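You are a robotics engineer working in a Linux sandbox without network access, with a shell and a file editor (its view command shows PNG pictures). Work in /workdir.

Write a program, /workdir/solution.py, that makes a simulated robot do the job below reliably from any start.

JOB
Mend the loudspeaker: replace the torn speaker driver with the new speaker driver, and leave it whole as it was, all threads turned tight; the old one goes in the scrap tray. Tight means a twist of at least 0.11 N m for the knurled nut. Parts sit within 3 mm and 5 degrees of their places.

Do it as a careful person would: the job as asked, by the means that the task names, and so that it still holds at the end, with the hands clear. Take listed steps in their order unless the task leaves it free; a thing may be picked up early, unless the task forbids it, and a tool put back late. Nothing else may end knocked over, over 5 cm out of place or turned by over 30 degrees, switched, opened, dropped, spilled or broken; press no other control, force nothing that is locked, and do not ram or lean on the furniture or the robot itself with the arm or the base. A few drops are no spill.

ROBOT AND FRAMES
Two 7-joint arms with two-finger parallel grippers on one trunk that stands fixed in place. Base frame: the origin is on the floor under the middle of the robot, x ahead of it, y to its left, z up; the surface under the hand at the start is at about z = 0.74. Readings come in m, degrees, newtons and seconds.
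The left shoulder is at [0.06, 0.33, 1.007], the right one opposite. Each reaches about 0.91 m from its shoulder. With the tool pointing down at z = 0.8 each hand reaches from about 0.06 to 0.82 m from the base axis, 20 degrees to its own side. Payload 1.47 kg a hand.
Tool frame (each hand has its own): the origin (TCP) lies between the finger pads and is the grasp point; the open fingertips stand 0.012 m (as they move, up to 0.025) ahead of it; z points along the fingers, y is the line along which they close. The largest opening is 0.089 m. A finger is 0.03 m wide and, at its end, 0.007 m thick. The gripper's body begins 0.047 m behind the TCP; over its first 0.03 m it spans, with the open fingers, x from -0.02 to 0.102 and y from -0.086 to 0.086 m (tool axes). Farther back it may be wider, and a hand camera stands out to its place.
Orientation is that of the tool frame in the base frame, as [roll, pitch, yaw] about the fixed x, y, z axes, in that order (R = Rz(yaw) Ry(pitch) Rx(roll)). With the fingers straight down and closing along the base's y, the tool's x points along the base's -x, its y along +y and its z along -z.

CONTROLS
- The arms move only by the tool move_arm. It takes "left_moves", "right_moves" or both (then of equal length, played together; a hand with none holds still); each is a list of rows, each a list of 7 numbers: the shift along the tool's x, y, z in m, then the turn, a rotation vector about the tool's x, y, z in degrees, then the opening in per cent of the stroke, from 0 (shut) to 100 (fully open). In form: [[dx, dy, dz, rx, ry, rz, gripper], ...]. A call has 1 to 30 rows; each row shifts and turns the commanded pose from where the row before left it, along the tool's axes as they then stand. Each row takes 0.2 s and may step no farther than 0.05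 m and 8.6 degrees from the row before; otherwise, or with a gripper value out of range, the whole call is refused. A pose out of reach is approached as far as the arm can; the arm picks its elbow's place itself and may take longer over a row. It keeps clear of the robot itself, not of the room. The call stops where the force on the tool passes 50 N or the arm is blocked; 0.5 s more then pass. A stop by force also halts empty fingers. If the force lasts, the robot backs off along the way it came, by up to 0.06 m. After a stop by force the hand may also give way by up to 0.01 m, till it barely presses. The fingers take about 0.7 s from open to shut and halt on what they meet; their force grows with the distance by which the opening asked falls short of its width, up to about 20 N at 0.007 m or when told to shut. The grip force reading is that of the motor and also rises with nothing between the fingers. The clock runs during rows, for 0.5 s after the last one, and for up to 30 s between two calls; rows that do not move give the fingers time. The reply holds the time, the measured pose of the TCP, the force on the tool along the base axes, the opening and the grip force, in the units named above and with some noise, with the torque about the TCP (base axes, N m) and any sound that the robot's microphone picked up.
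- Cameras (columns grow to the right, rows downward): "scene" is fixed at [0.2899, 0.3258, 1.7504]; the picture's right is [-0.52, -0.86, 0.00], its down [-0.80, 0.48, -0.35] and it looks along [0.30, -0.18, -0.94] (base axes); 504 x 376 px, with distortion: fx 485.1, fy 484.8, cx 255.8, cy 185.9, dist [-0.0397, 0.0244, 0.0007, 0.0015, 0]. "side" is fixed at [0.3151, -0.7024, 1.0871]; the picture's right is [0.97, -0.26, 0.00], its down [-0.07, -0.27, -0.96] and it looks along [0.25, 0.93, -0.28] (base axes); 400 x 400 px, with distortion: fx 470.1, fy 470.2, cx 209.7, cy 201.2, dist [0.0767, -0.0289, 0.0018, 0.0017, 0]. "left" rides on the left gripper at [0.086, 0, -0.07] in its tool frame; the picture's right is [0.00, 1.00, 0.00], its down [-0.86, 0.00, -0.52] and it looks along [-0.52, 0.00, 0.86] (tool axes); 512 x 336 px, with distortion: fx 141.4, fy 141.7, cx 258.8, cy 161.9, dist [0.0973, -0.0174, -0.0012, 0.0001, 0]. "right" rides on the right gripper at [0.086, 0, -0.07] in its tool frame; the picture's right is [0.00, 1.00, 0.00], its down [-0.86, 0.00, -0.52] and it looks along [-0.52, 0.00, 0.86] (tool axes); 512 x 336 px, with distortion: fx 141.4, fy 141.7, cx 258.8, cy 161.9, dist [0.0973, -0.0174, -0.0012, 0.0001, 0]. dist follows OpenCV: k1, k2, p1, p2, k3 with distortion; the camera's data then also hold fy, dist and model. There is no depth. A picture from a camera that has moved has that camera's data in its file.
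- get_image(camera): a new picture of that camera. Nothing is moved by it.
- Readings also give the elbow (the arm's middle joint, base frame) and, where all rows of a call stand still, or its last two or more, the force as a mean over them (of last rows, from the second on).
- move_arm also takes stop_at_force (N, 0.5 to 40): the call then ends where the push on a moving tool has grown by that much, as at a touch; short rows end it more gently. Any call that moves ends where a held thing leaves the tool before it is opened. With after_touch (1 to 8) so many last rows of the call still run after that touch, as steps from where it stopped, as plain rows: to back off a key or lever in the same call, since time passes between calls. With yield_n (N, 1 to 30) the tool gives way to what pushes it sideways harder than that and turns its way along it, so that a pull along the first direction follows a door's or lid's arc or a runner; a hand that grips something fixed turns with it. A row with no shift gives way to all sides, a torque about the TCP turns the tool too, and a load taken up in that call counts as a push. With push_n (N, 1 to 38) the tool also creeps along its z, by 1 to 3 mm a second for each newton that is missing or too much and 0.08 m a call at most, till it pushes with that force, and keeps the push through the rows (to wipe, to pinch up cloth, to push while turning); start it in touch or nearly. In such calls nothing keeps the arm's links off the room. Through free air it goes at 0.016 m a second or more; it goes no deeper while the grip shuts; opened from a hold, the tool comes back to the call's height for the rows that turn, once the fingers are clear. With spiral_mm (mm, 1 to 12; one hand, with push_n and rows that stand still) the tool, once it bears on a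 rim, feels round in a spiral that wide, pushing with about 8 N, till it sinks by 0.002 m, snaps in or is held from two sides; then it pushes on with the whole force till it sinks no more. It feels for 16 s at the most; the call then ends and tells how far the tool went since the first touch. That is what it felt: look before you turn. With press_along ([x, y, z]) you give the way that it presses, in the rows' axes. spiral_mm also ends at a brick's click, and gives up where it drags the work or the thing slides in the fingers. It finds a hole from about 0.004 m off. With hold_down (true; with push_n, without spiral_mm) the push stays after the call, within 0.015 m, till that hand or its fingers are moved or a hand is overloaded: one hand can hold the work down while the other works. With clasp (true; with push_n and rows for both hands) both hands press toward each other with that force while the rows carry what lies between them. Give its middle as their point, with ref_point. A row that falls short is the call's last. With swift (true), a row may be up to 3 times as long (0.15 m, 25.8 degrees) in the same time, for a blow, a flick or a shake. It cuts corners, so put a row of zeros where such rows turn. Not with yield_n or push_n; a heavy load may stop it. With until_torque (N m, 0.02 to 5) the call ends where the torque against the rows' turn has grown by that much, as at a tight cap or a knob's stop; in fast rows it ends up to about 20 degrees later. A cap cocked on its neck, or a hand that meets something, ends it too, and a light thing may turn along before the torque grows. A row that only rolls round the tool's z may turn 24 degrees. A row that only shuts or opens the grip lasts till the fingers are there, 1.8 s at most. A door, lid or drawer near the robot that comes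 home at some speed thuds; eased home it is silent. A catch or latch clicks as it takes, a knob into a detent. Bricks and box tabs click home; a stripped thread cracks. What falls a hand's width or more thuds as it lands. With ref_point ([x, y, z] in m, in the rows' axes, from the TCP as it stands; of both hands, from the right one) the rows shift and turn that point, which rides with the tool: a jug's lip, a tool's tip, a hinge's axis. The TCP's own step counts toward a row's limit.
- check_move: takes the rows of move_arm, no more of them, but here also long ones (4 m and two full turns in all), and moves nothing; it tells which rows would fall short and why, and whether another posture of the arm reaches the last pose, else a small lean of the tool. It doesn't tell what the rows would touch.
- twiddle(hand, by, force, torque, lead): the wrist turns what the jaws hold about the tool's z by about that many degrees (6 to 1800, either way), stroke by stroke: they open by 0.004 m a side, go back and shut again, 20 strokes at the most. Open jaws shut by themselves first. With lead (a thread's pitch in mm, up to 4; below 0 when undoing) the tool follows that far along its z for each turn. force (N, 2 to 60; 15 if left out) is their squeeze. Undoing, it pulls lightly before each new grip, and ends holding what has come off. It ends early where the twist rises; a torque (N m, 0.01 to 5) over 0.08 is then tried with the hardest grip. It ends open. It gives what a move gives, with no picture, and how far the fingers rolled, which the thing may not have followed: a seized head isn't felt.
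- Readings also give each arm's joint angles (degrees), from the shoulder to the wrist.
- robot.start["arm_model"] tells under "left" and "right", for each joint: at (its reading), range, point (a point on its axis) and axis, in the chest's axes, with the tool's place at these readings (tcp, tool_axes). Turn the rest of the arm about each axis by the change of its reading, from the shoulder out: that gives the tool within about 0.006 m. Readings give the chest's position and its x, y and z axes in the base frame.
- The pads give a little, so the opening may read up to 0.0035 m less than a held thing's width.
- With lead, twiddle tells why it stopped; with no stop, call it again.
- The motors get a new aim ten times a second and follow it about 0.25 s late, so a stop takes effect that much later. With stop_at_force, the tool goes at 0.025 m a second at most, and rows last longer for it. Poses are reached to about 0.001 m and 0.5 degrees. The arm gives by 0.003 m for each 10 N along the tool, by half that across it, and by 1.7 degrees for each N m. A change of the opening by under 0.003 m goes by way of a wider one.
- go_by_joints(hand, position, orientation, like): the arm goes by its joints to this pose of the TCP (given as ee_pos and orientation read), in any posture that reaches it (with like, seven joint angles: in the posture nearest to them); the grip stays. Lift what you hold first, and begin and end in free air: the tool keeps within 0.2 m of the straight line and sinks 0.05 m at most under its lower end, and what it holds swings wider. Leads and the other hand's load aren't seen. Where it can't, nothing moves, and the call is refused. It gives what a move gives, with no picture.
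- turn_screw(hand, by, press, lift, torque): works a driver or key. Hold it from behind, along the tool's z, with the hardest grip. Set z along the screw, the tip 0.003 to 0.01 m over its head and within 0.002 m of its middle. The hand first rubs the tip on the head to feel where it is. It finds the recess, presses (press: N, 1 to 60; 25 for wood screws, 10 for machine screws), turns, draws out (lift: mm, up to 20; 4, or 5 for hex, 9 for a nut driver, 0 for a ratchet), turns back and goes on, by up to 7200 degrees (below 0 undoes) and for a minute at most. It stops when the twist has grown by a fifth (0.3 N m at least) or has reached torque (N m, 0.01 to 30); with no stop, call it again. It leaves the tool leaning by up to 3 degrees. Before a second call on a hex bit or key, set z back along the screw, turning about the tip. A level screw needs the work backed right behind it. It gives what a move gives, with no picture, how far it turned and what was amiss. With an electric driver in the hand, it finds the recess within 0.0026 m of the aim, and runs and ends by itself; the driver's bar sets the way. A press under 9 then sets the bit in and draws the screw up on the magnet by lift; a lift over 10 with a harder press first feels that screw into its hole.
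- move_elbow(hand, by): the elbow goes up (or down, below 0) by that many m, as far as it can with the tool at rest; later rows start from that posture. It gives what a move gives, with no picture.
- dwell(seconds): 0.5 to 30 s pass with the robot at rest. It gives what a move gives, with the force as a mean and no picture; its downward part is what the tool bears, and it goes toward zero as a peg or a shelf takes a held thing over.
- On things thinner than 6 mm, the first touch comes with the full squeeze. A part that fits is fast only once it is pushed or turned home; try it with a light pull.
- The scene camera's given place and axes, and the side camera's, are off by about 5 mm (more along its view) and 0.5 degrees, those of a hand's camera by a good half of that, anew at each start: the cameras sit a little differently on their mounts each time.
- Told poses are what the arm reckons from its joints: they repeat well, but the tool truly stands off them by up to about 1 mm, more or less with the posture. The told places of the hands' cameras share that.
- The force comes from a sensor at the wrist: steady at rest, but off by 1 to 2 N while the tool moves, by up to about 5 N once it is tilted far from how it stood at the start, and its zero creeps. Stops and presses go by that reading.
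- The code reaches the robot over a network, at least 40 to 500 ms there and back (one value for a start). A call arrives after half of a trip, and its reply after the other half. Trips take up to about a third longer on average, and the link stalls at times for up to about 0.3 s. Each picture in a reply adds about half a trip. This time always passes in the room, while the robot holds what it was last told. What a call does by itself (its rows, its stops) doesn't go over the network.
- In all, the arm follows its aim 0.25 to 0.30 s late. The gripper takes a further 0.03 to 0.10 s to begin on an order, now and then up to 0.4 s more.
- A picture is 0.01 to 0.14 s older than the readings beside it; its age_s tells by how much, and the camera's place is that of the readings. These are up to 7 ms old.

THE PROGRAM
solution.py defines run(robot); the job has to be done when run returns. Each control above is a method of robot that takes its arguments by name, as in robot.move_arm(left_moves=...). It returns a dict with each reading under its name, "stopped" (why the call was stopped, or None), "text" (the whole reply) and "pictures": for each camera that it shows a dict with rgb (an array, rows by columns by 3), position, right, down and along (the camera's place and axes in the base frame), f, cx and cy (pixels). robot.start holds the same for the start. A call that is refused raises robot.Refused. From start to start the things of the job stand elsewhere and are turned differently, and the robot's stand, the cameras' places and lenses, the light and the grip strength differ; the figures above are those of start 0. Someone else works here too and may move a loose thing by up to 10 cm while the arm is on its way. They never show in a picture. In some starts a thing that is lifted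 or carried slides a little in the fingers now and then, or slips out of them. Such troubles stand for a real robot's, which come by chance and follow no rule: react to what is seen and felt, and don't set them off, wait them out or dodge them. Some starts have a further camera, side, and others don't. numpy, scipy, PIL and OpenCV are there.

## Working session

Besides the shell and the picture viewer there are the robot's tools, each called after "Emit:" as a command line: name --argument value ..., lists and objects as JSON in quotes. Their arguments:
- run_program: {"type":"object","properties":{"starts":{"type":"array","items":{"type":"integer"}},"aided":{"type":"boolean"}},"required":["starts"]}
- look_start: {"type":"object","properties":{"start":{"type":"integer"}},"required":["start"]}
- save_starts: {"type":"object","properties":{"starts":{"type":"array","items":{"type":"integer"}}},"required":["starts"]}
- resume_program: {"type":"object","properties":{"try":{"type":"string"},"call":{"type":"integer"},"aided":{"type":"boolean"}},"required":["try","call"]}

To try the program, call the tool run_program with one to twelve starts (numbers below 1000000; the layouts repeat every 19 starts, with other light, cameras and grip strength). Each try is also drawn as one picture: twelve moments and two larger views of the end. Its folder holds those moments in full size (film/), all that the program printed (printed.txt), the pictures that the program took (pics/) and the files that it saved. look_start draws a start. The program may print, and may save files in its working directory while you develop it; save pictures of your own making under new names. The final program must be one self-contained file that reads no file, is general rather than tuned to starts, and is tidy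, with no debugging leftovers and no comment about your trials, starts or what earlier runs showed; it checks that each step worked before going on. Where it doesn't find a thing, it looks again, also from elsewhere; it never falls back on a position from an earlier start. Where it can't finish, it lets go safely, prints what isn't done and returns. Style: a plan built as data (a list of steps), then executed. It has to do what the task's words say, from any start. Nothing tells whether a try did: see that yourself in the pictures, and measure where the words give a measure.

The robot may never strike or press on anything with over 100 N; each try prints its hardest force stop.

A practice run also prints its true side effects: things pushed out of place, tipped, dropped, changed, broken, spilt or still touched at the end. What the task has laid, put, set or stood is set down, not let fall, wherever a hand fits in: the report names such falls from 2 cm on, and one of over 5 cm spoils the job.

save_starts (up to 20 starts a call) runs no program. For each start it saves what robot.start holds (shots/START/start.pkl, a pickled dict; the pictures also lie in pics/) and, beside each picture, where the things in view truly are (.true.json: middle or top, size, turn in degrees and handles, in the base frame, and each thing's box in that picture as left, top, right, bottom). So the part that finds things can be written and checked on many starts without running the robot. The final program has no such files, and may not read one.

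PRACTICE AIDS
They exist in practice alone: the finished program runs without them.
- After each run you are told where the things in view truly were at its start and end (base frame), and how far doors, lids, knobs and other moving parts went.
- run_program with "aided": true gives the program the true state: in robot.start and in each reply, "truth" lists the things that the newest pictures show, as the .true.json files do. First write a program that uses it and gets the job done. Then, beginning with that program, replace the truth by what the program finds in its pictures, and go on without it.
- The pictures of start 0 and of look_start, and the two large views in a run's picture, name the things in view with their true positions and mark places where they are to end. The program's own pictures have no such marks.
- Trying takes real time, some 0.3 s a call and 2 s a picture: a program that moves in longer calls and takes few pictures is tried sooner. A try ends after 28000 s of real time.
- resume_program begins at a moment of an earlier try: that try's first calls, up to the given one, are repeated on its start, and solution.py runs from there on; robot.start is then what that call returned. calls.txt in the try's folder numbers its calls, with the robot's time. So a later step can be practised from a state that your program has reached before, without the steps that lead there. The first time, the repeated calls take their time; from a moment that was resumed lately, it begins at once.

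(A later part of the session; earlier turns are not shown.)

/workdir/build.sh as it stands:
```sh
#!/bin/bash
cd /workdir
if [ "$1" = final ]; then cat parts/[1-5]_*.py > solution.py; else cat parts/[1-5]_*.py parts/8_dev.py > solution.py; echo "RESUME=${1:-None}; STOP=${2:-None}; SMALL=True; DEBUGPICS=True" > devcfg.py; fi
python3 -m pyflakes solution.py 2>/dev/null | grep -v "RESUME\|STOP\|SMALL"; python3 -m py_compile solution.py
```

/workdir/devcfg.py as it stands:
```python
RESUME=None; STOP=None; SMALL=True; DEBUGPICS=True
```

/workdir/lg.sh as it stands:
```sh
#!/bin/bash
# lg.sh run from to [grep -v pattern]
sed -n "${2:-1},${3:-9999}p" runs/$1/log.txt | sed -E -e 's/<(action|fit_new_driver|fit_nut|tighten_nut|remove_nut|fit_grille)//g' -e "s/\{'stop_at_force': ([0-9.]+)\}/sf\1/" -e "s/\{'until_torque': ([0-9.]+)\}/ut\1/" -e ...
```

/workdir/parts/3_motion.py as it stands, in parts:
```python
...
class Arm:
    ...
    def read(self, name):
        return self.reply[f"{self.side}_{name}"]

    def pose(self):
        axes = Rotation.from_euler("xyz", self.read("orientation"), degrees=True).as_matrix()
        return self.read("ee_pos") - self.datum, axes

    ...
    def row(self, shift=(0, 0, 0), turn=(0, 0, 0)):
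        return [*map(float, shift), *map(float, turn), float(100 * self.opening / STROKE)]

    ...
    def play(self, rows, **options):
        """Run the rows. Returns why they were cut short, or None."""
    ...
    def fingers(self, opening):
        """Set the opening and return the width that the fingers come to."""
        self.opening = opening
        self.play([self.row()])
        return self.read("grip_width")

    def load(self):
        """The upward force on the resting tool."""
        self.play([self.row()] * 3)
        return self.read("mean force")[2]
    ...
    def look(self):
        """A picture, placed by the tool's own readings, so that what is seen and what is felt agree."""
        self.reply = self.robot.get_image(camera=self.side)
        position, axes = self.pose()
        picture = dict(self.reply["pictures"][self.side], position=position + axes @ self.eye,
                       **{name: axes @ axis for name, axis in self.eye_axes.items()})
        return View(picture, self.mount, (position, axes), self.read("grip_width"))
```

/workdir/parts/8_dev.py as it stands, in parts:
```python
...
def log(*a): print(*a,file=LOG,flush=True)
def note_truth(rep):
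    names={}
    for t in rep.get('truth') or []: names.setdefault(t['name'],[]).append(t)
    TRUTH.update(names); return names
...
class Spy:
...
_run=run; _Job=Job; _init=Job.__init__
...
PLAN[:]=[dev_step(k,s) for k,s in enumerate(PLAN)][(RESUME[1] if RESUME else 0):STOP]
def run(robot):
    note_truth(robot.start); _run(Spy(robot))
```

Emit:
run_program --starts '[19,20,21,22,23,25,26,27,28,30,31,32]' --aided true

```text
start 19: the program crashed; ended at 9 s after 5 calls; force stops 0; side effects: none; picture: runs/025_start19/film.png
truly, at the start (base frame, m): loudspeaker cabinet middle [0.588, 0.153, 0.783], turned -124.0 degrees; new speaker driver middle [0.548, 0.477, 0.765], turned 170.0 degrees; speaker grille middle [0.606, 0.18, 0.828], turned -124.0 degrees; speaker scrap top [0.593, -0.145, 0.744], turned -104.0 degrees; scrap tray middle [0.593, -0.145, 0.754], turned -104.0 degrees; spares tray middle [0.562, 0.416, 0.747], turned -80.0 degrees
truly, at the end (base frame, m): loudspeaker cabinet middle [0.588, 0.153, 0.783], turned -124.0 degrees; new speaker driver middle [0.548, 0.477, 0.765], turned 170.0 degrees; speaker grille middle [0.606, 0.18, 0.828], turned -124.0 degrees; speaker scrap top [0.593, -0.145, 0.744], turned -104.0 degrees; scrap tray middle [0.593, -0.145, 0.754], turned -104.0 degrees; red loom middle [0.62, -0.386, 0.743]; red plug middle [0.597, -0.468, 0.745], turned -85.0 degrees
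^^^^^^
  File "solution.py", line 981, in get_bearings
    self.survey()
    ~~~~~~~~~~~^^
  File "solution.py", line 659, in survey
    self.views.append(arm.look())
                      ~~~~~~~~^^
  File "solution.py", line 1269, in dev_look
    v=_look(self); picture=dict(self.reply['pictures'][self.side],position=v.position,right=v.axes[0],down=v.axes[1],along=v.axes[2])
  File "solution.py", line 603, in look
    position, axes = self.pose()
                     ~~~~~~~~~^^
  File "solution.py", line 418, in pose
    axes = Rotation.from_euler("xyz", self.read("orientation"), degrees=True).as_matrix()
                                      ~~~~~~~~~^^^^^^^^^^^^^^^
  File "solution.py", line 415, in read
    return self.reply[f"{self.side}_{name}"]
           ~~~~~~~~~~^^^^^^^^^^^^^^^^^^^^^^^
KeyError: 'right_orientation'

During handling of the above exception, another exception occurred:

Traceback (most recent call last):
  File "solution.py", line 1308, in run
    note_truth(robot.start); _run(Spy(robot))
                             ~~~~^^^^^^^^^^^^
  File "solution.py", line 1228, in run
    if carry_out(job, step):
       ~~~~~~~~~^^^^^^^^^^^
  File "solution.py", line 1217, in carry_out
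    step.action(job, *step.arguments)
    ~~~~~~~~~~~^^^^^^^^^^^^^^^^^^^^^^
  File "solution.py", line 1304, in action
    log('!!!!!',repr(e)); dev_pics(job); log(traceback.format_exc(limit=-3) if not isinstance(e,Setback) else ''); raise
                          ~~~~~~~~^^^^^
  File "solution.py", line 1294, in dev_pics
    if DEBUGPICS: job.arm.look(); job.robot.get_image(camera='scene')
                  ~~~~~~~~~~~~^^
  File "solution.py", line 1269, in dev_look
    v=_look(self); picture=dict(self.reply['pictures'][self.side],position=v.position,right=v.axes[0],down=v.axes[1],along=v.axes[2])
  File "solution.py", line 603, in look
    position, axes = self.pose()
                     ~~~~~~~~~^^
  File "solution.py", line 418, in pose
    axes = Rotation.from_euler("xyz", self.read("orientation"), degrees=True).as_matrix()
                                      ~~~~~~~~~^^^^^^^^^^^^^^^
  File "solution.py", line 415, in read
    return self.reply[f"{self.side}_{name}"]
           ~~~~~~~~~~^^^^^^^^^^^^^^^^^^^^^^^
KeyError: 'left_orientation'

start 20: the program crashed; ended at 10 s after 5 calls; force stops 0; side effects: none; picture: runs/025_start20/film.png
truly, at the start (base frame, m): loudspeaker cabinet middle [0.717, 0.173, 0.783], turned -94.0 degrees; new speaker driver middle [0.497, 0.45, 0.761], turned 15.0 degrees; speaker grille middle [0.719, 0.205, 0.828], turned -94.0 degrees; speaker scrap top [0.597, -0.167, 0.744], turned -69.0 degrees; scrap tray middle [0.597, -0.167, 0.754], turned -69.0 degrees; spares tray middle [0.649, 0.476, 0.747], turned -106.0 degrees
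truly, at the end (base frame, m): loudspeaker cabinet middle [0.717, 0.173, 0.783], turned -94.0 degrees; new speaker driver middle [0.497, 0.45, 0.761], turned 15.0 degrees; speaker grille middle [0.719, 0.205, 0.828], turned -94.0 degrees; speaker scrap top [0.597, -0.167, 0.744], turned -69.0 degrees; scrap tray middle [0.597, -0.167, 0.754], turned -69.0 degrees; red loom middle [0.67, -0.386, 0.743]
^^^^^^
  File "solution.py", line 981, in get_bearings
    self.survey()
    ~~~~~~~~~~~^^
  File "solution.py", line 659, in survey
    self.views.append(arm.look())
                      ~~~~~~~~^^
  File "solution.py", line 1269, in dev_look
    v=_look(self); picture=dict(self.reply['pictures'][self.side],position=v.position,right=v.axes[0],down=v.axes[1],along=v.axes[2])
  File "solution.py", line 603, in look
    position, axes = self.pose()
                     ~~~~~~~~~^^
  File "solution.py", line 418, in pose
    axes = Rotation.from_euler("xyz", self.read("orientation"), degrees=True).as_matrix()
                                      ~~~~~~~~~^^^^^^^^^^^^^^^
  File "solution.py", line 415, in read
    return self.reply[f"{self.side}_{name}"]
           ~~~~~~~~~~^^^^^^^^^^^^^^^^^^^^^^^
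KeyError: 'right_orientation'

During handling of the above exception, another exception occurred:

Traceback (most recent call last):
  File "solution.py", line 1308, in run
    note_truth(robot.start); _run(Spy(robot))
                             ~~~~^^^^^^^^^^^^
  File "solution.py", line 1228, in run
    if carry_out(job, step):
       ~~~~~~~~~^^^^^^^^^^^
  File "solution.py", line 1217, in carry_out
    step.action(job, *step.arguments)
    ~~~~~~~~~~~^^^^^^^^^^^^^^^^^^^^^^
  File "solution.py", line 1304, in action
    log('!!!!!',repr(e)); dev_pics(job); log(traceback.format_exc(limit=-3) if not isinstance(e,Setback) else ''); raise
                          ~~~~~~~~^^^^^
  File "solution.py", line 1294, in dev_pics
    if DEBUGPICS: job.arm.look(); job.robot.get_image(camera='scene')
                  ~~~~~~~~~~~~^^
  File "solution.py", line 1269, in dev_look
    v=_look(self); picture=dict(self.reply['pictures'][self.side],position=v.position,right=v.axes[0],down=v.axes[1],along=v.axes[2])
  File "solution.py", line 603, in look
    position, axes = self.pose()
                     ~~~~~~~~~^^
  File "solution.py", line 418, in pose
    axes = Rotation.from_euler("xyz", self.read("orientation"), degrees=True).as_matrix()
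                                      ~~~~~~~~~^^^^^^^^^^^^^^^
  File "solution.py", line 415, in read
    return self.reply[f"{self.side}_{name}"]
           ~~~~~~~~~~^^^^^^^^^^^^^^^^^^^^^^^
KeyError: 'left_orientation'

start 21: the program crashed; ended at 10 s after 6 calls; force stops 0; side effects: none; picture: runs/025_start21/film.png
truly, at the start (base frame, m): loudspeaker cabinet middle [0.528, 0.06, 0.783], turned -104.0 degrees; new speaker driver middle [0.719, 0.27, 0.761], turned 33.0 degrees; speaker grille middle [0.535, 0.091, 0.828], turned -104.0 degrees; speaker scrap top [0.614, -0.221, 0.744], turned -102.0 degrees; scrap tray middle [0.614, -0.221, 0.754], turned -102.0 degrees
truly, at the end (base frame, m): loudspeaker cabinet middle [0.528, 0.06, 0.783], turned -104.0 degrees; new speaker driver middle [0.719, 0.27, 0.761], turned 33.0 degrees; speaker grille middle [0.535, 0.091, 0.828], turned -104.0 degrees; speaker scrap top [0.614, -0.221, 0.744], turned -102.0 degrees; scrap tray middle [0.614, -0.221, 0.754], turned -102.0 degrees
^^^^^^
  File "solution.py", line 981, in get_bearings
    self.survey()
    ~~~~~~~~~~~^^
  File "solution.py", line 659, in survey
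    self.views.append(arm.look())
                      ~~~~~~~~^^
  File "solution.py", line 1269, in dev_look
    v=_look(self); picture=dict(self.reply['pictures'][self.side],position=v.position,right=v.axes[0],down=v.axes[1],along=v.axes[2])
  File "solution.py", line 603, in look
    position, axes = self.pose()
                     ~~~~~~~~~^^
  File "solution.py", line 418, in pose
    axes = Rotation.from_euler("xyz", self.read("orientation"), degrees=True).as_matrix()
                                      ~~~~~~~~~^^^^^^^^^^^^^^^
  File "solution.py", line 415, in read
    return self.reply[f"{self.side}_{name}"]
           ~~~~~~~~~~^^^^^^^^^^^^^^^^^^^^^^^
KeyError: 'right_orientation'

During handling of the above exception, another exception occurred:

Traceback (most recent call last):
  File "solution.py", line 1308, in run
    note_truth(robot.start); _run(Spy(robot))
                             ~~~~^^^^^^^^^^^^
  File "solution.py", line 1228, in run
    if carry_out(job, step):
       ~~~~~~~~~^^^^^^^^^^^
  File "solution.py", line 1217, in carry_out
    step.action(job, *step.arguments)
    ~~~~~~~~~~~^^^^^^^^^^^^^^^^^^^^^^
  File "solution.py", line 1304, in action
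    log('!!!!!',repr(e)); dev_pics(job); log(traceback.format_exc(limit=-3) if not isinstance(e,Setback) else ''); raise
                          ~~~~~~~~^^^^^
  File "solution.py", line 1294, in dev_pics
    if DEBUGPICS: job.arm.look(); job.robot.get_image(camera='scene')
                  ~~~~~~~~~~~~^^
  File "solution.py", line 1269, in dev_look
    v=_look(self); picture=dict(self.reply['pictures'][self.side],position=v.position,right=v.axes[0],down=v.axes[1],along=v.axes[2])
  File "solution.py", line 603, in look
    position, axes = self.pose()
                     ~~~~~~~~~^^
  File "solution.py", line 418, in pose
    axes = Rotation.from_euler("xyz", self.read("orientation"), degrees=True).as_matrix()
                                      ~~~~~~~~~^^^^^^^^^^^^^^^
  File "solution.py", line 415, in read
    return self.reply[f"{self.side}_{name}"]
           ~~~~~~~~~~^^^^^^^^^^^^^^^^^^^^^^^
KeyError: 'left_orientation'

start 22: the program crashed; ended at 10 s after 6 calls; force stops 0; side effects: none; picture: runs/025_start22/film.png
truly, at the start (base frame, m): loudspeaker cabinet middle [0.616, 0.158, 0.783], turned -132.0 degrees; new speaker driver middle [0.771, 0.427, 0.761], turned 99.0 degrees; speaker grille middle [0.638, 0.182, 0.828], turned -132.0 degrees; speaker scrap top [0.617, -0.114, 0.744], turned -107.0 degrees; spares tray middle [0.613, 0.468, 0.747], turned -96.0 degrees; scrap tray middle [0.617, -0.114, 0.754], turned -107.0 degrees; pilot bulb middle [0.7, 0.66, 0.765], turned -90.0 degrees
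truly, at the end (base frame, m): loudspeaker cabinet middle [0.616, 0.158, 0.783], turned -132.0 degrees; new speaker driver middle [0.771, 0.427, 0.761], turned 99.0 degrees; speaker grille middle [0.638, 0.182, 0.828], turned -132.0 degrees; speaker scrap top [0.617, -0.114, 0.744], turned -107.0 degrees; scrap tray middle [0.617, -0.114, 0.754], turned -107.0 degrees
^^^^^^
  File "solution.py", line 981, in get_bearings
    self.survey()
    ~~~~~~~~~~~^^
  File "solution.py", line 659, in survey
    self.views.append(arm.look())
                      ~~~~~~~~^^
  File "solution.py", line 1269, in dev_look
    v=_look(self); picture=dict(self.reply['pictures'][self.side],position=v.position,right=v.axes[0],down=v.axes[1],along=v.axes[2])
  File "solution.py", line 603, in look
    position, axes = self.pose()
                     ~~~~~~~~~^^
  File "solution.py", line 418, in pose
    axes = Rotation.from_euler("xyz", self.read("orientation"), degrees=True).as_matrix()
                                      ~~~~~~~~~^^^^^^^^^^^^^^^
  File "solution.py", line 415, in read
    return self.reply[f"{self.side}_{name}"]
           ~~~~~~~~~~^^^^^^^^^^^^^^^^^^^^^^^
KeyError: 'right_orientation'

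During handling of the above exception, another exception occurred:

Traceback (most recent call last):
  File "solution.py", line 1308, in run
    note_truth(robot.start); _run(Spy(robot))
                             ~~~~^^^^^^^^^^^^
  File "solution.py", line 1228, in run
    if carry_out(job, step):
       ~~~~~~~~~^^^^^^^^^^^
  File "solution.py", line 1217, in carry_out
    step.action(job, *step.arguments)
    ~~~~~~~~~~~^^^^^^^^^^^^^^^^^^^^^^
  File "solution.py", line 1304, in action
    log('!!!!!',repr(e)); dev_pics(job); log(traceback.format_exc(limit=-3) if not isinstance(e,Setback) else ''); raise
                          ~~~~~~~~^^^^^
  File "solution.py", line 1294, in dev_pics
    if DEBUGPICS: job.arm.look(); job.robot.get_image(camera='scene')
                  ~~~~~~~~~~~~^^
  File "solution.py", line 1269, in dev_look
    v=_look(self); picture=dict(self.reply['pictures'][self.side],position=v.position,right=v.axes[0],down=v.axes[1],along=v.axes[2])
  File "solution.py", line 603, in look
    position, axes = self.pose()
                     ~~~~~~~~~^^
  File "solution.py", line 418, in pose
    axes = Rotation.from_euler("xyz", self.read("orientation"), degrees=True).as_matrix()
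                                      ~~~~~~~~~^^^^^^^^^^^^^^^
  File "solution.py", line 415, in read
    return self.reply[f"{self.side}_{name}"]
           ~~~~~~~~~~^^^^^^^^^^^^^^^^^^^^^^^
KeyError: 'left_orientation'

start 23: the program crashed; ended at 11 s after 6 calls; force stops 0; side effects: none; picture: runs/025_start23/film.png
truly, at the start (base frame, m): loudspeaker cabinet middle [0.465, 0.17, 0.783], turned -112.0 degrees; new speaker driver middle [0.486, 0.511, 0.761], turned -107.0 degrees; speaker grille middle [0.477, 0.199, 0.828], turned -112.0 degrees; speaker scrap top [0.558, -0.128, 0.744], turned -84.0 degrees; spares tray middle [0.617, 0.431, 0.747], turned -84.0 degrees; scrap tray middle [0.558, -0.128, 0.754], turned -84.0 degrees; loudspeaker leaflet middle [0.824, 0.163, 0.873], turned -95.0 degrees
truly, at the end (base frame, m): loudspeaker cabinet middle [0.465, 0.17, 0.783], turned -112.0 degrees; new speaker driver middle [0.486, 0.511, 0.761], turned -107.0 degrees; speaker grille middle [0.477, 0.199, 0.828], turned -112.0 degrees; speaker scrap top [0.558, -0.128, 0.744], turned -84.0 degrees; scrap tray middle [0.558, -0.128, 0.754], turned -84.0 degrees; red loom middle [0.62, -0.386, 0.743]; red plug middle [0.597, -0.468, 0.745], turned -85.0 degrees
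^^^^^^
  File "solution.py", line 981, in get_bearings
    self.survey()
    ~~~~~~~~~~~^^
  File "solution.py", line 659, in survey
    self.views.append(arm.look())
                      ~~~~~~~~^^
  File "solution.py", line 1269, in dev_look
    v=_look(self); picture=dict(self.reply['pictures'][self.side],position=v.position,right=v.axes[0],down=v.axes[1],along=v.axes[2])
  File "solution.py", line 603, in look
    position, axes = self.pose()
                     ~~~~~~~~~^^
  File "solution.py", line 418, in pose
    axes = Rotation.from_euler("xyz", self.read("orientation"), degrees=True).as_matrix()
                                      ~~~~~~~~~^^^^^^^^^^^^^^^
  File "solution.py", line 415, in read
    return self.reply[f"{self.side}_{name}"]
           ~~~~~~~~~~^^^^^^^^^^^^^^^^^^^^^^^
KeyError: 'right_orientation'

During handling of the above exception, another exception occurred:

Traceback (most recent call last):
  File "solution.py", line 1308, in run
    note_truth(robot.start); _run(Spy(robot))
                             ~~~~^^^^^^^^^^^^
  File "solution.py", line 1228, in run
    if carry_out(job, step):
       ~~~~~~~~~^^^^^^^^^^^
  File "solution.py", line 1217, in carry_out
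    step.action(job, *step.arguments)
    ~~~~~~~~~~~^^^^^^^^^^^^^^^^^^^^^^
  File "solution.py", line 1304, in action
    log('!!!!!',repr(e)); dev_pics(job); log(traceback.format_exc(limit=-3) if not isinstance(e,Setback) else ''); raise
                          ~~~~~~~~^^^^^
  File "solution.py", line 1294, in dev_pics
    if DEBUGPICS: job.arm.look(); job.robot.get_image(camera='scene')
                  ~~~~~~~~~~~~^^
  File "solution.py", line 1269, in dev_look
    v=_look(self); picture=dict(self.reply['pictures'][self.side],position=v.position,right=v.axes[0],down=v.axes[1],along=v.axes[2])
  File "solution.py", line 603, in look
    position, axes = self.pose()
                     ~~~~~~~~~^^
  File "solution.py", line 418, in pose
    axes = Rotation.from_euler("xyz", self.read("orientation"), degrees=True).as_matrix()
                                      ~~~~~~~~~^^^^^^^^^^^^^^^
  File "solution.py", line 415, in read
    return self.reply[f"{self.side}_{name}"]
           ~~~~~~~~~~^^^^^^^^^^^^^^^^^^^^^^^
KeyError: 'left_orientation'

start 25: the program crashed; ended at 10 s after 5 calls; force stops 0; side effects: none; picture: runs/025_start25/film.png
truly, at the start (base frame, m): loudspeaker cabinet middle [0.659, 0.136, 0.783], turned -131.0 degrees; new speaker driver middle [0.633, 0.494, 0.765], turned -83.0 degrees; speaker grille middle [0.681, 0.16, 0.828], turned -131.0 degrees; speaker scrap top [0.693, -0.163, 0.744], turned -99.0 degrees
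truly, at the end (base frame, m): loudspeaker cabinet middle [0.659, 0.136, 0.783], turned -131.0 degrees; new speaker driver middle [0.633, 0.494, 0.765], turned -83.0 degrees; speaker grille middle [0.681, 0.16, 0.828], turned -131.0 degrees; speaker scrap top [0.693, -0.163, 0.744], turned -99.0 degrees; scrap tray middle [0.693, -0.163, 0.754], turned -99.0 degrees
^^^^^^
  File "solution.py", line 981, in get_bearings
    self.survey()
    ~~~~~~~~~~~^^
  File "solution.py", line 659, in survey
    self.views.append(arm.look())
                      ~~~~~~~~^^
  File "solution.py", line 1269, in dev_look
    v=_look(self); picture=dict(self.reply['pictures'][self.side],position=v.position,right=v.axes[0],down=v.axes[1],along=v.axes[2])
  File "solution.py", line 603, in look
    position, axes = self.pose()
                     ~~~~~~~~~^^
  File "solution.py", line 418, in pose
    axes = Rotation.from_euler("xyz", self.read("orientation"), degrees=True).as_matrix()
                                      ~~~~~~~~~^^^^^^^^^^^^^^^
  File "solution.py", line 415, in read
    return self.reply[f"{self.side}_{name}"]
           ~~~~~~~~~~^^^^^^^^^^^^^^^^^^^^^^^
KeyError: 'right_orientation'

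During handling of the above exception, another exception occurred:

Traceback (most recent call last):
  File "solution.py", line 1308, in run
    note_truth(robot.start); _run(Spy(robot))
                             ~~~~^^^^^^^^^^^^
  File "solution.py", line 1228, in run
    if carry_out(job, step):
       ~~~~~~~~~^^^^^^^^^^^
  File "solution.py", line 1217, in carry_out
    step.action(job, *step.arguments)
    ~~~~~~~~~~~^^^^^^^^^^^^^^^^^^^^^^
  File "solution.py", line 1304, in action
    log('!!!!!',repr(e)); dev_pics(job); log(traceback.format_exc(limit=-3) if not isinstance(e,Setback) else ''); raise
                          ~~~~~~~~^^^^^
  File "solution.py", line 1294, in dev_pics
    if DEBUGPICS: job.arm.look(); job.robot.get_image(camera='scene')
                  ~~~~~~~~~~~~^^
  File "solution.py", line 1269, in dev_look
    v=_look(self); picture=dict(self.reply['pictures'][self.side],position=v.position,right=v.axes[0],down=v.axes[1],along=v.axes[2])
  File "solution.py", line 603, in look
    position, axes = self.pose()
                     ~~~~~~~~~^^
  File "solution.py", line 418, in pose
    axes = Rotation.from_euler("xyz", self.read("orientation"), degrees=True).as_matrix()
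                                      ~~~~~~~~~^^^^^^^^^^^^^^^
  File "solution.py", line 415, in read
    return self.reply[f"{self.side}_{name}"]
           ~~~~~~~~~~^^^^^^^^^^^^^^^^^^^^^^^
KeyError: 'left_orientation'

start 26: the program crashed; ended at 13 s after 7 calls; force stops 0; side effects: none; picture: runs/025_start26/film.png
truly, at the start (base frame, m): loudspeaker cabinet middle [0.55, 0.23, 0.783], turned -120.0 degrees; new speaker driver middle [0.753, 0.416, 0.761], turned 136.0 degrees; speaker grille middle [0.566, 0.257, 0.828], turned -120.0 degrees; speaker scrap top [0.698, -0.047, 0.744], turned -87.0 degrees; scrap tray middle [0.698, -0.047, 0.754], turned -87.0 degrees; spares tray middle [0.661, 0.521, 0.747], turned -106.0 degrees
truly, at the end (base frame, m): loudspeaker cabinet middle [0.55, 0.23, 0.783], turned -120.0 degrees; new speaker driver middle [0.753, 0.416, 0.761], turned 136.0 degrees; speaker grille middle [0.566, 0.257, 0.828], turned -120.0 degrees; speaker scrap top [0.698, -0.047, 0.744], turned -87.0 degrees; scrap tray middle [0.698, -0.047, 0.754], turned -87.0 degrees; red loom middle [0.72, -0.336, 0.743]
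^^^^^^
  File "solution.py", line 981, in get_bearings
    self.survey()
    ~~~~~~~~~~~^^
  File "solution.py", line 659, in survey
    self.views.append(arm.look())
                      ~~~~~~~~^^
  File "solution.py", line 1269, in dev_look
    v=_look(self); picture=dict(self.reply['pictures'][self.side],position=v.position,right=v.axes[0],down=v.axes[1],along=v.axes[2])
  File "solution.py", line 603, in look
    position, axes = self.pose()
                     ~~~~~~~~~^^
  File "solution.py", line 418, in pose
    axes = Rotation.from_euler("xyz", self.read("orientation"), degrees=True).as_matrix()
                                      ~~~~~~~~~^^^^^^^^^^^^^^^
  File "solution.py", line 415, in read
    return self.reply[f"{self.side}_{name}"]
           ~~~~~~~~~~^^^^^^^^^^^^^^^^^^^^^^^
KeyError: 'right_orientation'

During handling of the above exception, another exception occurred:

Traceback (most recent call last):
  File "solution.py", line 1308, in run
    note_truth(robot.start); _run(Spy(robot))
                             ~~~~^^^^^^^^^^^^
  File "solution.py", line 1228, in run
    if carry_out(job, step):
       ~~~~~~~~~^^^^^^^^^^^
  File "solution.py", line 1217, in carry_out
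    step.action(job, *step.arguments)
    ~~~~~~~~~~~^^^^^^^^^^^^^^^^^^^^^^
  File "solution.py", line 1304, in action
    log('!!!!!',repr(e)); dev_pics(job); log(traceback.format_exc(limit=-3) if not isinstance(e,Setback) else ''); raise
                          ~~~~~~~~^^^^^
  File "solution.py", line 1294, in dev_pics
    if DEBUGPICS: job.arm.look(); job.robot.get_image(camera='scene')
                  ~~~~~~~~~~~~^^
  File "solution.py", line 1269, in dev_look
    v=_look(self); picture=dict(self.reply['pictures'][self.side],position=v.position,right=v.axes[0],down=v.axes[1],along=v.axes[2])
  File "solution.py", line 603, in look
    position, axes = self.pose()
                     ~~~~~~~~~^^
  File "solution.py", line 418, in pose
    axes = Rotation.from_euler("xyz", self.read("orientation"), degrees=True).as_matrix()
                                      ~~~~~~~~~^^^^^^^^^^^^^^^
  File "solution.py", line 415, in read
    return self.reply[f"{self.side}_{name}"]
           ~~~~~~~~~~^^^^^^^^^^^^^^^^^^^^^^^
KeyError: 'left_orientation'

start 27: the program crashed; ended at 11 s after 5 calls; force stops 0; side effects: none; picture: runs/025_start27/film.png
truly, at the start (base frame, m): loudspeaker cabinet middle [0.587, 0.216, 0.783], turned -63.0 degrees; new speaker driver middle [0.587, 0.535, 0.765], turned -75.0 degrees; speaker grille middle [0.572, 0.244, 0.828], turned -63.0 degrees; speaker scrap top [0.601, -0.059, 0.744], turned -89.0 degrees; scrap tray middle [0.601, -0.059, 0.754], turned -89.0 degrees; spares tray middle [0.621, 0.519, 0.747], turned -73.0 degrees
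truly, at the end (base frame, m): loudspeaker cabinet middle [0.587, 0.216, 0.783], turned -63.0 degrees; new speaker driver middle [0.587, 0.535, 0.765], turned -75.0 degrees; speaker grille middle [0.572, 0.244, 0.828], turned -63.0 degrees; speaker scrap top [0.601, -0.059, 0.744], turned -89.0 degrees; scrap tray middle [0.601, -0.059, 0.754], turned -89.0 degrees; red loom middle [0.72, -0.336, 0.743]
^^^^^^
  File "solution.py", line 981, in get_bearings
    self.survey()
    ~~~~~~~~~~~^^
  File "solution.py", line 659, in survey
    self.views.append(arm.look())
                      ~~~~~~~~^^
  File "solution.py", line 1269, in dev_look
    v=_look(self); picture=dict(self.reply['pictures'][self.side],position=v.position,right=v.axes[0],down=v.axes[1],along=v.axes[2])
  File "solution.py", line 603, in look
    position, axes = self.pose()
                     ~~~~~~~~~^^
  File "solution.py", line 418, in pose
    axes = Rotation.from_euler("xyz", self.read("orientation"), degrees=True).as_matrix()
                                      ~~~~~~~~~^^^^^^^^^^^^^^^
  File "solution.py", line 415, in read
    return self.reply[f"{self.side}_{name}"]
           ~~~~~~~~~~^^^^^^^^^^^^^^^^^^^^^^^
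KeyError: 'right_orientation'

During handling of the above exception, another exception occurred:

Traceback (most recent call last):
  File "solution.py", line 1308, in run
    note_truth(robot.start); _run(Spy(robot))
                             ~~~~^^^^^^^^^^^^
  File "solution.py", line 1228, in run
    if carry_out(job, step):
       ~~~~~~~~~^^^^^^^^^^^
  File "solution.py", line 1217, in carry_out
    step.action(job, *step.arguments)
    ~~~~~~~~~~~^^^^^^^^^^^^^^^^^^^^^^
  File "solution.py", line 1304, in action
    log('!!!!!',repr(e)); dev_pics(job); log(traceback.format_exc(limit=-3) if not isinstance(e,Setback) else ''); raise
                          ~~~~~~~~^^^^^
  File "solution.py", line 1294, in dev_pics
    if DEBUGPICS: job.arm.look(); job.robot.get_image(camera='scene')
                  ~~~~~~~~~~~~^^
  File "solution.py", line 1269, in dev_look
    v=_look(self); picture=dict(self.reply['pictures'][self.side],position=v.position,right=v.axes[0],down=v.axes[1],along=v.axes[2])
  File "solution.py", line 603, in look
    position, axes = self.pose()
                     ~~~~~~~~~^^
  File "solution.py", line 418, in pose
    axes = Rotation.from_euler("xyz", self.read("orientation"), degrees=True).as_matrix()
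                                      ~~~~~~~~~^^^^^^^^^^^^^^^
  File "solution.py", line 415, in read
    return self.reply[f"{self.side}_{name}"]
           ~~~~~~~~~~^^^^^^^^^^^^^^^^^^^^^^^
KeyError: 'left_orientation'

start 28: the program crashed; ended at 11 s after 6 calls; force stops 0; side effects: none; picture: runs/025_start28/film.png
truly, at the start (base frame, m): loudspeaker cabinet middle [0.54, 0.08, 0.783], turned -110.0 degrees; new speaker driver middle [0.606, 0.436, 0.765], turned -80.0 degrees; speaker grille middle [0.551, 0.11, 0.828], turned -110.0 degrees; speaker scrap top [0.597, -0.245, 0.744], turned -92.0 degrees; scrap tray middle [0.597, -0.245, 0.754], turned -92.0 degrees; spares tray middle [0.597, 0.383, 0.747], turned -70.0 degrees
truly, at the end (base frame, m): loudspeaker cabinet middle [0.54, 0.08, 0.783], turned -110.0 degrees; new speaker driver middle [0.606, 0.436, 0.765], turned -80.0 degrees; speaker grille middle [0.551, 0.11, 0.828], turned -110.0 degrees; speaker scrap top [0.597, -0.245, 0.744], turned -92.0 degrees; scrap tray middle [0.597, -0.245, 0.754], turned -92.0 degrees
^^^^^^
  File "solution.py", line 981, in get_bearings
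    self.survey()
    ~~~~~~~~~~~^^
  File "solution.py", line 659, in survey
    self.views.append(arm.look())
                      ~~~~~~~~^^
  File "solution.py", line 1269, in dev_look
    v=_look(self); picture=dict(self.reply['pictures'][self.side],position=v.position,right=v.axes[0],down=v.axes[1],along=v.axes[2])
  File "solution.py", line 603, in look
    position, axes = self.pose()
                     ~~~~~~~~~^^
  File "solution.py", line 418, in pose
    axes = Rotation.from_euler("xyz", self.read("orientation"), degrees=True).as_matrix()
                                      ~~~~~~~~~^^^^^^^^^^^^^^^
  File "solution.py", line 415, in read
    return self.reply[f"{self.side}_{name}"]
           ~~~~~~~~~~^^^^^^^^^^^^^^^^^^^^^^^
KeyError: 'right_orientation'

During handling of the above exception, another exception occurred:

Traceback (most recent call last):
  File "solution.py", line 1308, in run
    note_truth(robot.start); _run(Spy(robot))
                             ~~~~^^^^^^^^^^^^
  File "solution.py", line 1228, in run
    if carry_out(job, step):
       ~~~~~~~~~^^^^^^^^^^^
  File "solution.py", line 1217, in carry_out
    step.action(job, *step.arguments)
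    ~~~~~~~~~~~^^^^^^^^^^^^^^^^^^^^^^
  File "solution.py", line 1304, in action
    log('!!!!!',repr(e)); dev_pics(job); log(traceback.format_exc(limit=-3) if not isinstance(e,Setback) else ''); raise
                          ~~~~~~~~^^^^^
  File "solution.py", line 1294, in dev_pics
    if DEBUGPICS: job.arm.look(); job.robot.get_image(camera='scene')
                  ~~~~~~~~~~~~^^
  File "solution.py", line 1269, in dev_look
    v=_look(self); picture=dict(self.reply['pictures'][self.side],position=v.position,right=v.axes[0],down=v.axes[1],along=v.axes[2])
  File "solution.py", line 603, in look
    position, axes = self.pose()
                     ~~~~~~~~~^^
  File "solution.py", line 418, in pose
    axes = Rotation.from_euler("xyz", self.read("orientation"), degrees=True).as_matrix()
                                      ~~~~~~~~~^^^^^^^^^^^^^^^
  File "solution.py", line 415, in read
    return self.reply[f"{self.side}_{name}"]
           ~~~~~~~~~~^^^^^^^^^^^^^^^^^^^^^^^
KeyError: 'left_orientation'

start 30: the program crashed; ended at 10 s after 5 calls; force stops 0; side effects: none; picture: runs/025_start30/film.png
truly, at the start (base frame, m): loudspeaker cabinet middle [0.672, 0.047, 0.783], turned -55.0 degrees; new speaker driver middle [0.743, 0.273, 0.761], turned 172.0 degrees; speaker grille middle [0.654, 0.074, 0.828], turned -55.0 degrees; speaker scrap top [0.636, -0.239, 0.744], turned -58.0 degrees; scrap tray middle [0.636, -0.239, 0.754], turned -58.0 degrees
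truly, at the end (base frame, m): loudspeaker cabinet middle [0.672, 0.047, 0.783], turned -55.0 degrees; new speaker driver middle [0.743, 0.273, 0.761], turned 172.0 degrees; speaker grille middle [0.654, 0.074, 0.828], turned -55.0 degrees; speaker scrap top [0.636, -0.239, 0.744], turned -58.0 degrees; scrap tray middle [0.636, -0.239, 0.754], turned -58.0 degrees
^^^^^^
  File "solution.py", line 981, in get_bearings
    self.survey()
    ~~~~~~~~~~~^^
  File "solution.py", line 659, in survey
    self.views.append(arm.look())
                      ~~~~~~~~^^
  File "solution.py", line 1269, in dev_look
    v=_look(self); picture=dict(self.reply['pictures'][self.side],position=v.position,right=v.axes[0],down=v.axes[1],along=v.axes[2])
  File "solution.py", line 603, in look
    position, axes = self.pose()
                     ~~~~~~~~~^^
  File "solution.py", line 418, in pose
    axes = Rotation.from_euler("xyz", self.read("orientation"), degrees=True).as_matrix()
                                      ~~~~~~~~~^^^^^^^^^^^^^^^
  File "solution.py", line 415, in read
    return self.reply[f"{self.side}_{name}"]
           ~~~~~~~~~~^^^^^^^^^^^^^^^^^^^^^^^
KeyError: 'right_orientation'

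During handling of the above exception, another exception occurred:

Traceback (most recent call last):
  File "solution.py", line 1308, in run
    note_truth(robot.start); _run(Spy(robot))
                             ~~~~^^^^^^^^^^^^
  File "solution.py", line 1228, in run
    if carry_out(job, step):
       ~~~~~~~~~^^^^^^^^^^^
  File "solution.py", line 1217, in carry_out
    step.action(job, *step.arguments)
    ~~~~~~~~~~~^^^^^^^^^^^^^^^^^^^^^^
  File "solution.py", line 1304, in action
    log('!!!!!',repr(e)); dev_pics(job); log(traceback.format_exc(limit=-3) if not isinstance(e,Setback) else ''); raise
                          ~~~~~~~~^^^^^
  File "solution.py", line 1294, in dev_pics
    if DEBUGPICS: job.arm.look(); job.robot.get_image(camera='scene')
                  ~~~~~~~~~~~~^^
  File "solution.py", line 1269, in dev_look
    v=_look(self); picture=dict(self.reply['pictures'][self.side],position=v.position,right=v.axes[0],down=v.axes[1],along=v.axes[2])
  File "solution.py", line 603, in look
    position, axes = self.pose()
                     ~~~~~~~~~^^
  File "solution.py", line 418, in pose
    axes = Rotation.from_euler("xyz", self.read("orientation"), degrees=True).as_matrix()
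                                      ~~~~~~~~~^^^^^^^^^^^^^^^
  File "solution.py", line 415, in read
    return self.reply[f"{self.side}_{name}"]
           ~~~~~~~~~~^^^^^^^^^^^^^^^^^^^^^^^
KeyError: 'left_orientation'

start 31: the program crashed; ended at 11 s after 6 calls; force stops 0; side effects: none; picture: runs/025_start31/film.png
truly, at the start (base frame, m): loudspeaker cabinet middle [0.57, 0.087, 0.783], turned -100.0 degrees; new speaker driver middle [0.483, 0.42, 0.761], turned -38.0 degrees; speaker grille middle [0.576, 0.118, 0.828], turned -100.0 degrees; speaker scrap top [0.585, -0.19, 0.744], turned -103.0 degrees; scrap tray middle [0.585, -0.19, 0.754], turned -103.0 degrees
truly, at the end (base frame, m): loudspeaker cabinet middle [0.57, 0.087, 0.783], turned -100.0 degrees; new speaker driver middle [0.483, 0.42, 0.761], turned -38.0 degrees; speaker grille middle [0.576, 0.118, 0.828], turned -100.0 degrees; speaker scrap top [0.585, -0.19, 0.744], turned -103.0 degrees; scrap tray middle [0.585, -0.19, 0.754], turned -103.0 degrees
^^^^^^
  File "solution.py", line 981, in get_bearings
    self.survey()
    ~~~~~~~~~~~^^
  File "solution.py", line 659, in survey
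    self.views.append(arm.look())
                      ~~~~~~~~^^
  File "solution.py", line 1269, in dev_look
    v=_look(self); picture=dict(self.reply['pictures'][self.side],position=v.position,right=v.axes[0],down=v.axes[1],along=v.axes[2])
  File "solution.py", line 603, in look
    position, axes = self.pose()
                     ~~~~~~~~~^^
  File "solution.py", line 418, in pose
    axes = Rotation.from_euler("xyz", self.read("orientation"), degrees=True).as_matrix()
                                      ~~~~~~~~~^^^^^^^^^^^^^^^
  File "solution.py", line 415, in read
    return self.reply[f"{self.side}_{name}"]
           ~~~~~~~~~~^^^^^^^^^^^^^^^^^^^^^^^
KeyError: 'right_orientation'

During handling of the above exception, another exception occurred:

Traceback (most recent call last):
  File "solution.py", line 1308, in run
    note_truth(robot.start); _run(Spy(robot))
                             ~~~~^^^^^^^^^^^^
  File "solution.py", line 1228, in run
    if carry_out(job, step):
       ~~~~~~~~~^^^^^^^^^^^
  File "solution.py", line 1217, in carry_out
    step.action(job, *step.arguments)
    ~~~~~~~~~~~^^^^^^^^^^^^^^^^^^^^^^
  File "solution.py", line 1304, in action
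    log('!!!!!',repr(e)); dev_pics(job); log(traceback.format_exc(limit=-3) if not isinstance(e,Setback) else ''); raise
                          ~~~~~~~~^^^^^
  File "solution.py", line 1294, in dev_pics
    if DEBUGPICS: job.arm.look(); job.robot.get_image(camera='scene')
                  ~~~~~~~~~~~~^^
  File "solution.py", line 1269, in dev_look
    v=_look(self); picture=dict(self.reply['pictures'][self.side],position=v.position,right=v.axes[0],down=v.axes[1],along=v.axes[2])
  File "solution.py", line 603, in look
    position, axes = self.pose()
                     ~~~~~~~~~^^
  File "solution.py", line 418, in pose
    axes = Rotation.from_euler("xyz", self.read("orientation"), degrees=True).as_matrix()
                                      ~~~~~~~~~^^^^^^^^^^^^^^^
  File "solution.py", line 415, in read
    return self.reply[f"{self.side}_{name}"]
           ~~~~~~~~~~^^^^^^^^^^^^^^^^^^^^^^^
KeyError: 'left_orientation'

start 32: the program crashed; ended at 12 s after 6 calls; force stops 0; side effects: none; picture: runs/025_start32/film.png
truly, at the start (base frame, m): loudspeaker cabinet middle [0.611, 0.114, 0.783], turned -110.0 degrees; new speaker driver middle [0.595, 0.455, 0.765], turned -21.0 degrees; speaker grille middle [0.622, 0.144, 0.828], turned -110.0 degrees; speaker scrap top [0.564, -0.222, 0.744], turned -104.0 degrees; scrap tray middle [0.564, -0.222, 0.754], turned -104.0 degrees
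truly, at the end (base frame, m): loudspeaker cabinet middle [0.611, 0.114, 0.783], turned -110.0 degrees; new speaker driver middle [0.595, 0.455, 0.765], turned -21.0 degrees; speaker grille middle [0.622, 0.144, 0.828], turned -110.0 degrees; speaker scrap top [0.564, -0.222, 0.744], turned -104.0 degrees; scrap tray middle [0.564, -0.222, 0.754], turned -104.0 degrees
^^^^^^
  File "solution.py", line 981, in get_bearings
    self.survey()
    ~~~~~~~~~~~^^
  File "solution.py", line 659, in survey
    self.views.append(arm.look())
                      ~~~~~~~~^^
  File "solution.py", line 1269, in dev_look
    v=_look(self); picture=dict(self.reply['pictures'][self.side],position=v.position,right=v.axes[0],down=v.axes[1],along=v.axes[2])
  File "solution.py", line 603, in look
    position, axes = self.pose()
                     ~~~~~~~~~^^
  File "solution.py", line 418, in pose
    axes = Rotation.from_euler("xyz", self.read("orientation"), degrees=True).as_matrix()
                                      ~~~~~~~~~^^^^^^^^^^^^^^^
  File "solution.py", line 415, in read
    return self.reply[f"{self.side}_{name}"]
           ~~~~~~~~~~^^^^^^^^^^^^^^^^^^^^^^^
KeyError: 'right_orientation'

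During handling of the above exception, another exception occurred:

Traceback (most recent call last):
  File "solution.py", line 1308, in run
    note_truth(robot.start); _run(Spy(robot))
                             ~~~~^^^^^^^^^^^^
  File "solution.py", line 1228, in run
    if carry_out(job, step):
       ~~~~~~~~~^^^^^^^^^^^
  File "solution.py", line 1217, in carry_out
    step.action(job, *step.arguments)
    ~~~~~~~~~~~^^^^^^^^^^^^^^^^^^^^^^
  File "solution.py", line 1304, in action
    log('!!!!!',repr(e)); dev_pics(job); log(traceback.format_exc(limit=-3) if not isinstance(e,Setback) else ''); raise
                          ~~~~~~~~^^^^^
  File "solution.py", line 1294, in dev_pics
    if DEBUGPICS: job.arm.look(); job.robot.get_image(camera='scene')
                  ~~~~~~~~~~~~^^
  File "solution.py", line 1269, in dev_look
    v=_look(self); picture=dict(self.reply['pictures'][self.side],position=v.position,right=v.axes[0],down=v.axes[1],along=v.axes[2])
  File "solution.py", line 603, in look
    position, axes = self.pose()
                     ~~~~~~~~~^^
  File "solution.py", line 418, in pose
    axes = Rotation.from_euler("xyz", self.read("orientation"), degrees=True).as_matrix()
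                                      ~~~~~~~~~^^^^^^^^^^^^^^^
  File "solution.py", line 415, in read
    return self.reply[f"{self.side}_{name}"]
           ~~~~~~~~~~^^^^^^^^^^^^^^^^^^^^^^^
KeyError: 'left_orientation'
```

```bash
cd /workdir && python3 - <<'E'
def sub(f,a,b,n=1):
    s=open(f).read(); assert s.count(a)>=1,(f,a); open(f,'w').write(s.replace(a,b) if n==0 else s.replace(a,b,n))
M='parts/3_motion.py'; D='parts/8_dev.py'
sub(M,'''        self.reply = self.robot.get_image(camera=self.side)
        position, axes = self.pose()
        picture = dict(self.reply["pictures"][self.side], position=position + axes @ self.eye,
                       **{name: axes @ axis for name, axis in self.eye_axes.items()})
''','''        self.play([self.row()])
        position, axes = self.pose()
        picture = dict(self.robot.get_image(camera=self.side)["pictures"][self.side],
                       position=position + axes @ self.eye,
                       **{name: axes @ axis for name, axis in self.eye_axes.items()})
''')
sub(D,"dict(self.reply['pictures'][self.side],","dict(self.robot.last['pictures'][self.side],told=dict((k,self.robot.last['pictures'][self.side][k]) for k in('position','right','down','along')),")
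sub(D,"def run(robot):\n    note_truth(robot.start); _run(Spy(robot))","def run(robot):\n    note_truth(robot.start)\n    try: _run(Spy(robot))\n    except Exception as e: log(traceback.format_exc()); print('CRASH',repr(e)[:200])")
E
./build.sh; rm -rf runs/025_*
```

```text
(no output)
```

Emit:
run_program --starts '[27]' --aided true

```text
start 27: the program ran to its end; ended at 1149 s after 652 calls; force stops 0; side effects: none; picture: runs/026_start27/film.png
truly, at the start (base frame, m): loudspeaker cabinet middle [0.587, 0.216, 0.783], turned -63.0 degrees; new speaker driver middle [0.587, 0.535, 0.765], turned -75.0 degrees; speaker grille middle [0.572, 0.244, 0.828], turned -63.0 degrees; speaker scrap top [0.601, -0.059, 0.744], turned -89.0 degrees; scrap tray middle [0.601, -0.059, 0.754], turned -89.0 degrees; spares tray middle [0.621, 0.519, 0.747], turned -73.0 degrees
truly, at the end (base frame, m): loudspeaker cabinet middle [0.585, 0.216, 0.783], turned -62.0 degrees; new speaker driver middle [0.569, 0.245, 0.806], turned 118.0 degrees; speaker grille middle [0.57, 0.244, 0.829], turned -62.0 degrees; torn speaker driver middle [0.601, -0.059, 0.765], turned -89.0 degrees; speaker scrap top [0.601, -0.059, 0.744], turned -89.0 degrees
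The loudspeaker is mended.
```

```bash
cd /workdir; grep -c . runs/026_start27/log.txt; grep "!!!!!" runs/026_start27/log.txt; ./lg.sh 026_start27 | tail -n 28; grep "PIC" runs/026_start27/log.txt | tail -1 | cut -c1-400; grep "find_bore" runs/026_start27/log.txt
```

```text
755
631 1115.3 l rise<take [0.7449,0.3691,0.7819] [69.9] F [-0.2,0.0,-1.1] T -0.03 w 0.0588 27.7 
632 1117.0 l rise<carry<carry_to_cabinet [0.7445,0.3691,0.9113] [70.0] F [-0.1,-0.6,-0.4] T -0.04 w 0.0588 27.6 
633 1118.6 l glide<hover<carry [0.7452,0.3696,0.9109] [-40.3] F [0.2,-0.1,-0.7] T -0.03 w 0.0588 27.9 
634 1121.8 l glide<hover<carry [0.4734,0.1925,0.911] [-62.5] F [0.2,0.0,-1.0] T -0.04 w 0.0588 27.2 
635 1123.3 l travel<hover<carry [0.4736,0.1927,0.9107] [-62.5] F [0.3,-0.4,-0.7] T -0.03 w 0.0588 28.1 
636 1124.2 l look<sight_held<carry_to_cabinet [0.4737,0.1927,0.9109] [-62.5] F [0.24,-0.24,-0.62] T -0.03 w 0.0588 27.7 
637 PIC 46 left look<sight_held<carry_to_cabinet
 refine grille [ 0.4737 0.1921 0.884 -62.6266] tilt 0.1 share 0.84
 refine cabinet [ 0.5717 0.2452 0.815 -62.3534] tilt 0.0 share 0.98
638 1125.8 l glide<hover<carry [0.572,0.2454,0.9098] [-62.5] F [0.1,0.0,-0.9] T -0.04 w 0.0588 27.6 
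639 1126.7 l look<sight_held [0.5721,0.2455,0.9097] [-62.5] F [0.22,-0.01,-0.79] T -0.04 w 0.0588 27.4 
640 PIC 47 left look<sight_held
 refine grille [ 0.5722 0.2449 0.883 -62.6563] tilt 0.3 share 0.97
641 1128.0 l glide<bring_over_seat [0.5725,0.2452,0.8696] [-62.1] F [0.9,0.4,-0.6] T -0.04 w 0.0588 27.8 
642 1130.3 l lower sf3.0 [0.5723,0.2458,0.8488] [-62.0] F [0.2,-0.3,-1.0] T -0.03 w 0.0588 27.2 
643 1131.9 l lower sf6.0 [0.5719,0.2452,0.8461] [-62.1] F [-0.6,0.0,0.0] T -0.07 w 0.0588 27.5 row 5 TOUCH 
644 1139.8 l fit_grille<carry_out {'push_n': 6} [0.569,0.245,0.8424] [-62.6] F [-1.19,-0.6,4.42] T 0.02 w 0.0592 28.1 row 3 it sank and bears again,or is held from two sides ['the left tool 
645 1141.0 l fingers<let_go [0.569,0.245,0.8424] [-62.6] F [0.4,-0.09,0.08] T -0.03 w 0.0751 0.0 
646 1142.1 l rise<let_go [0.5689,0.2449,0.8919] [-62.5] F [0.2,-0.1,-0.4] T -0.04 w 0.0751 0.0 
647 1143.0 l glide<hover<check_seated [0.5714,0.2447,0.8901] [-62.5] F [0.4,-0.6,-0.2] T -0.04 w 0.0751 0.1 
648 1144.1 l travel<hover<check_seated [0.5726,0.2456,0.8902] [-62.5] F [0.2,0.0,0.1] T -0.02 w 0.0751 0.1 
649 1145.0 l look<check_seated [0.5725,0.2452,0.8902] [-62.5] F [0.24,-0.18,0.08] T -0.02 w 0.0751 0.1 
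650 PIC 48 left look<check_seated
 refine cabinet [ 0.569 0.2444 0.815 -61.5957] tilt 0.0 share 0.71
 refine grille [ 0.5694 0.2441 0.8156 -61.7851] tilt 0.4 share 0.98
===== 22 take the hands away after call 650
651 1146.7 l rise<rest<stand_clear [0.5714,0.2457,1.0299] [-62.5] F [0.4,-0.1,-0.5] T -0.02 w 0.0751 0.2 
652 1148.7 l travel<rest<stand_clear [0.2495,0.5499,1.0801] [-0.1] F [0.5,-0.1,-0.2] T -0.04 w 0.0751 0.2 
650 PIC 48 left look<check_seated<fit_grille cabinet:[([0.585,0.216,0.783],-62.0,0)] new:[([0.569,0.245,0.806],118.0,0)] grille:[([0.57,0.244,0.829],-62.0,0)]
     find_bore [0.6223 0.2331 0.832 ] 0.57 off [ 0.5525 -0.821 ]
     find_bore [0.5212 0.2549 0.832 ] 0.56 off [ 0.3972 -0.4789]
     find_bore [0.552  0.1978 0.832 ] 0.56 off [0.6773 0.483 ]
     find_bore [0.5919 0.2918 0.832 ] 0.58 off [0.6189 0.0854]
```

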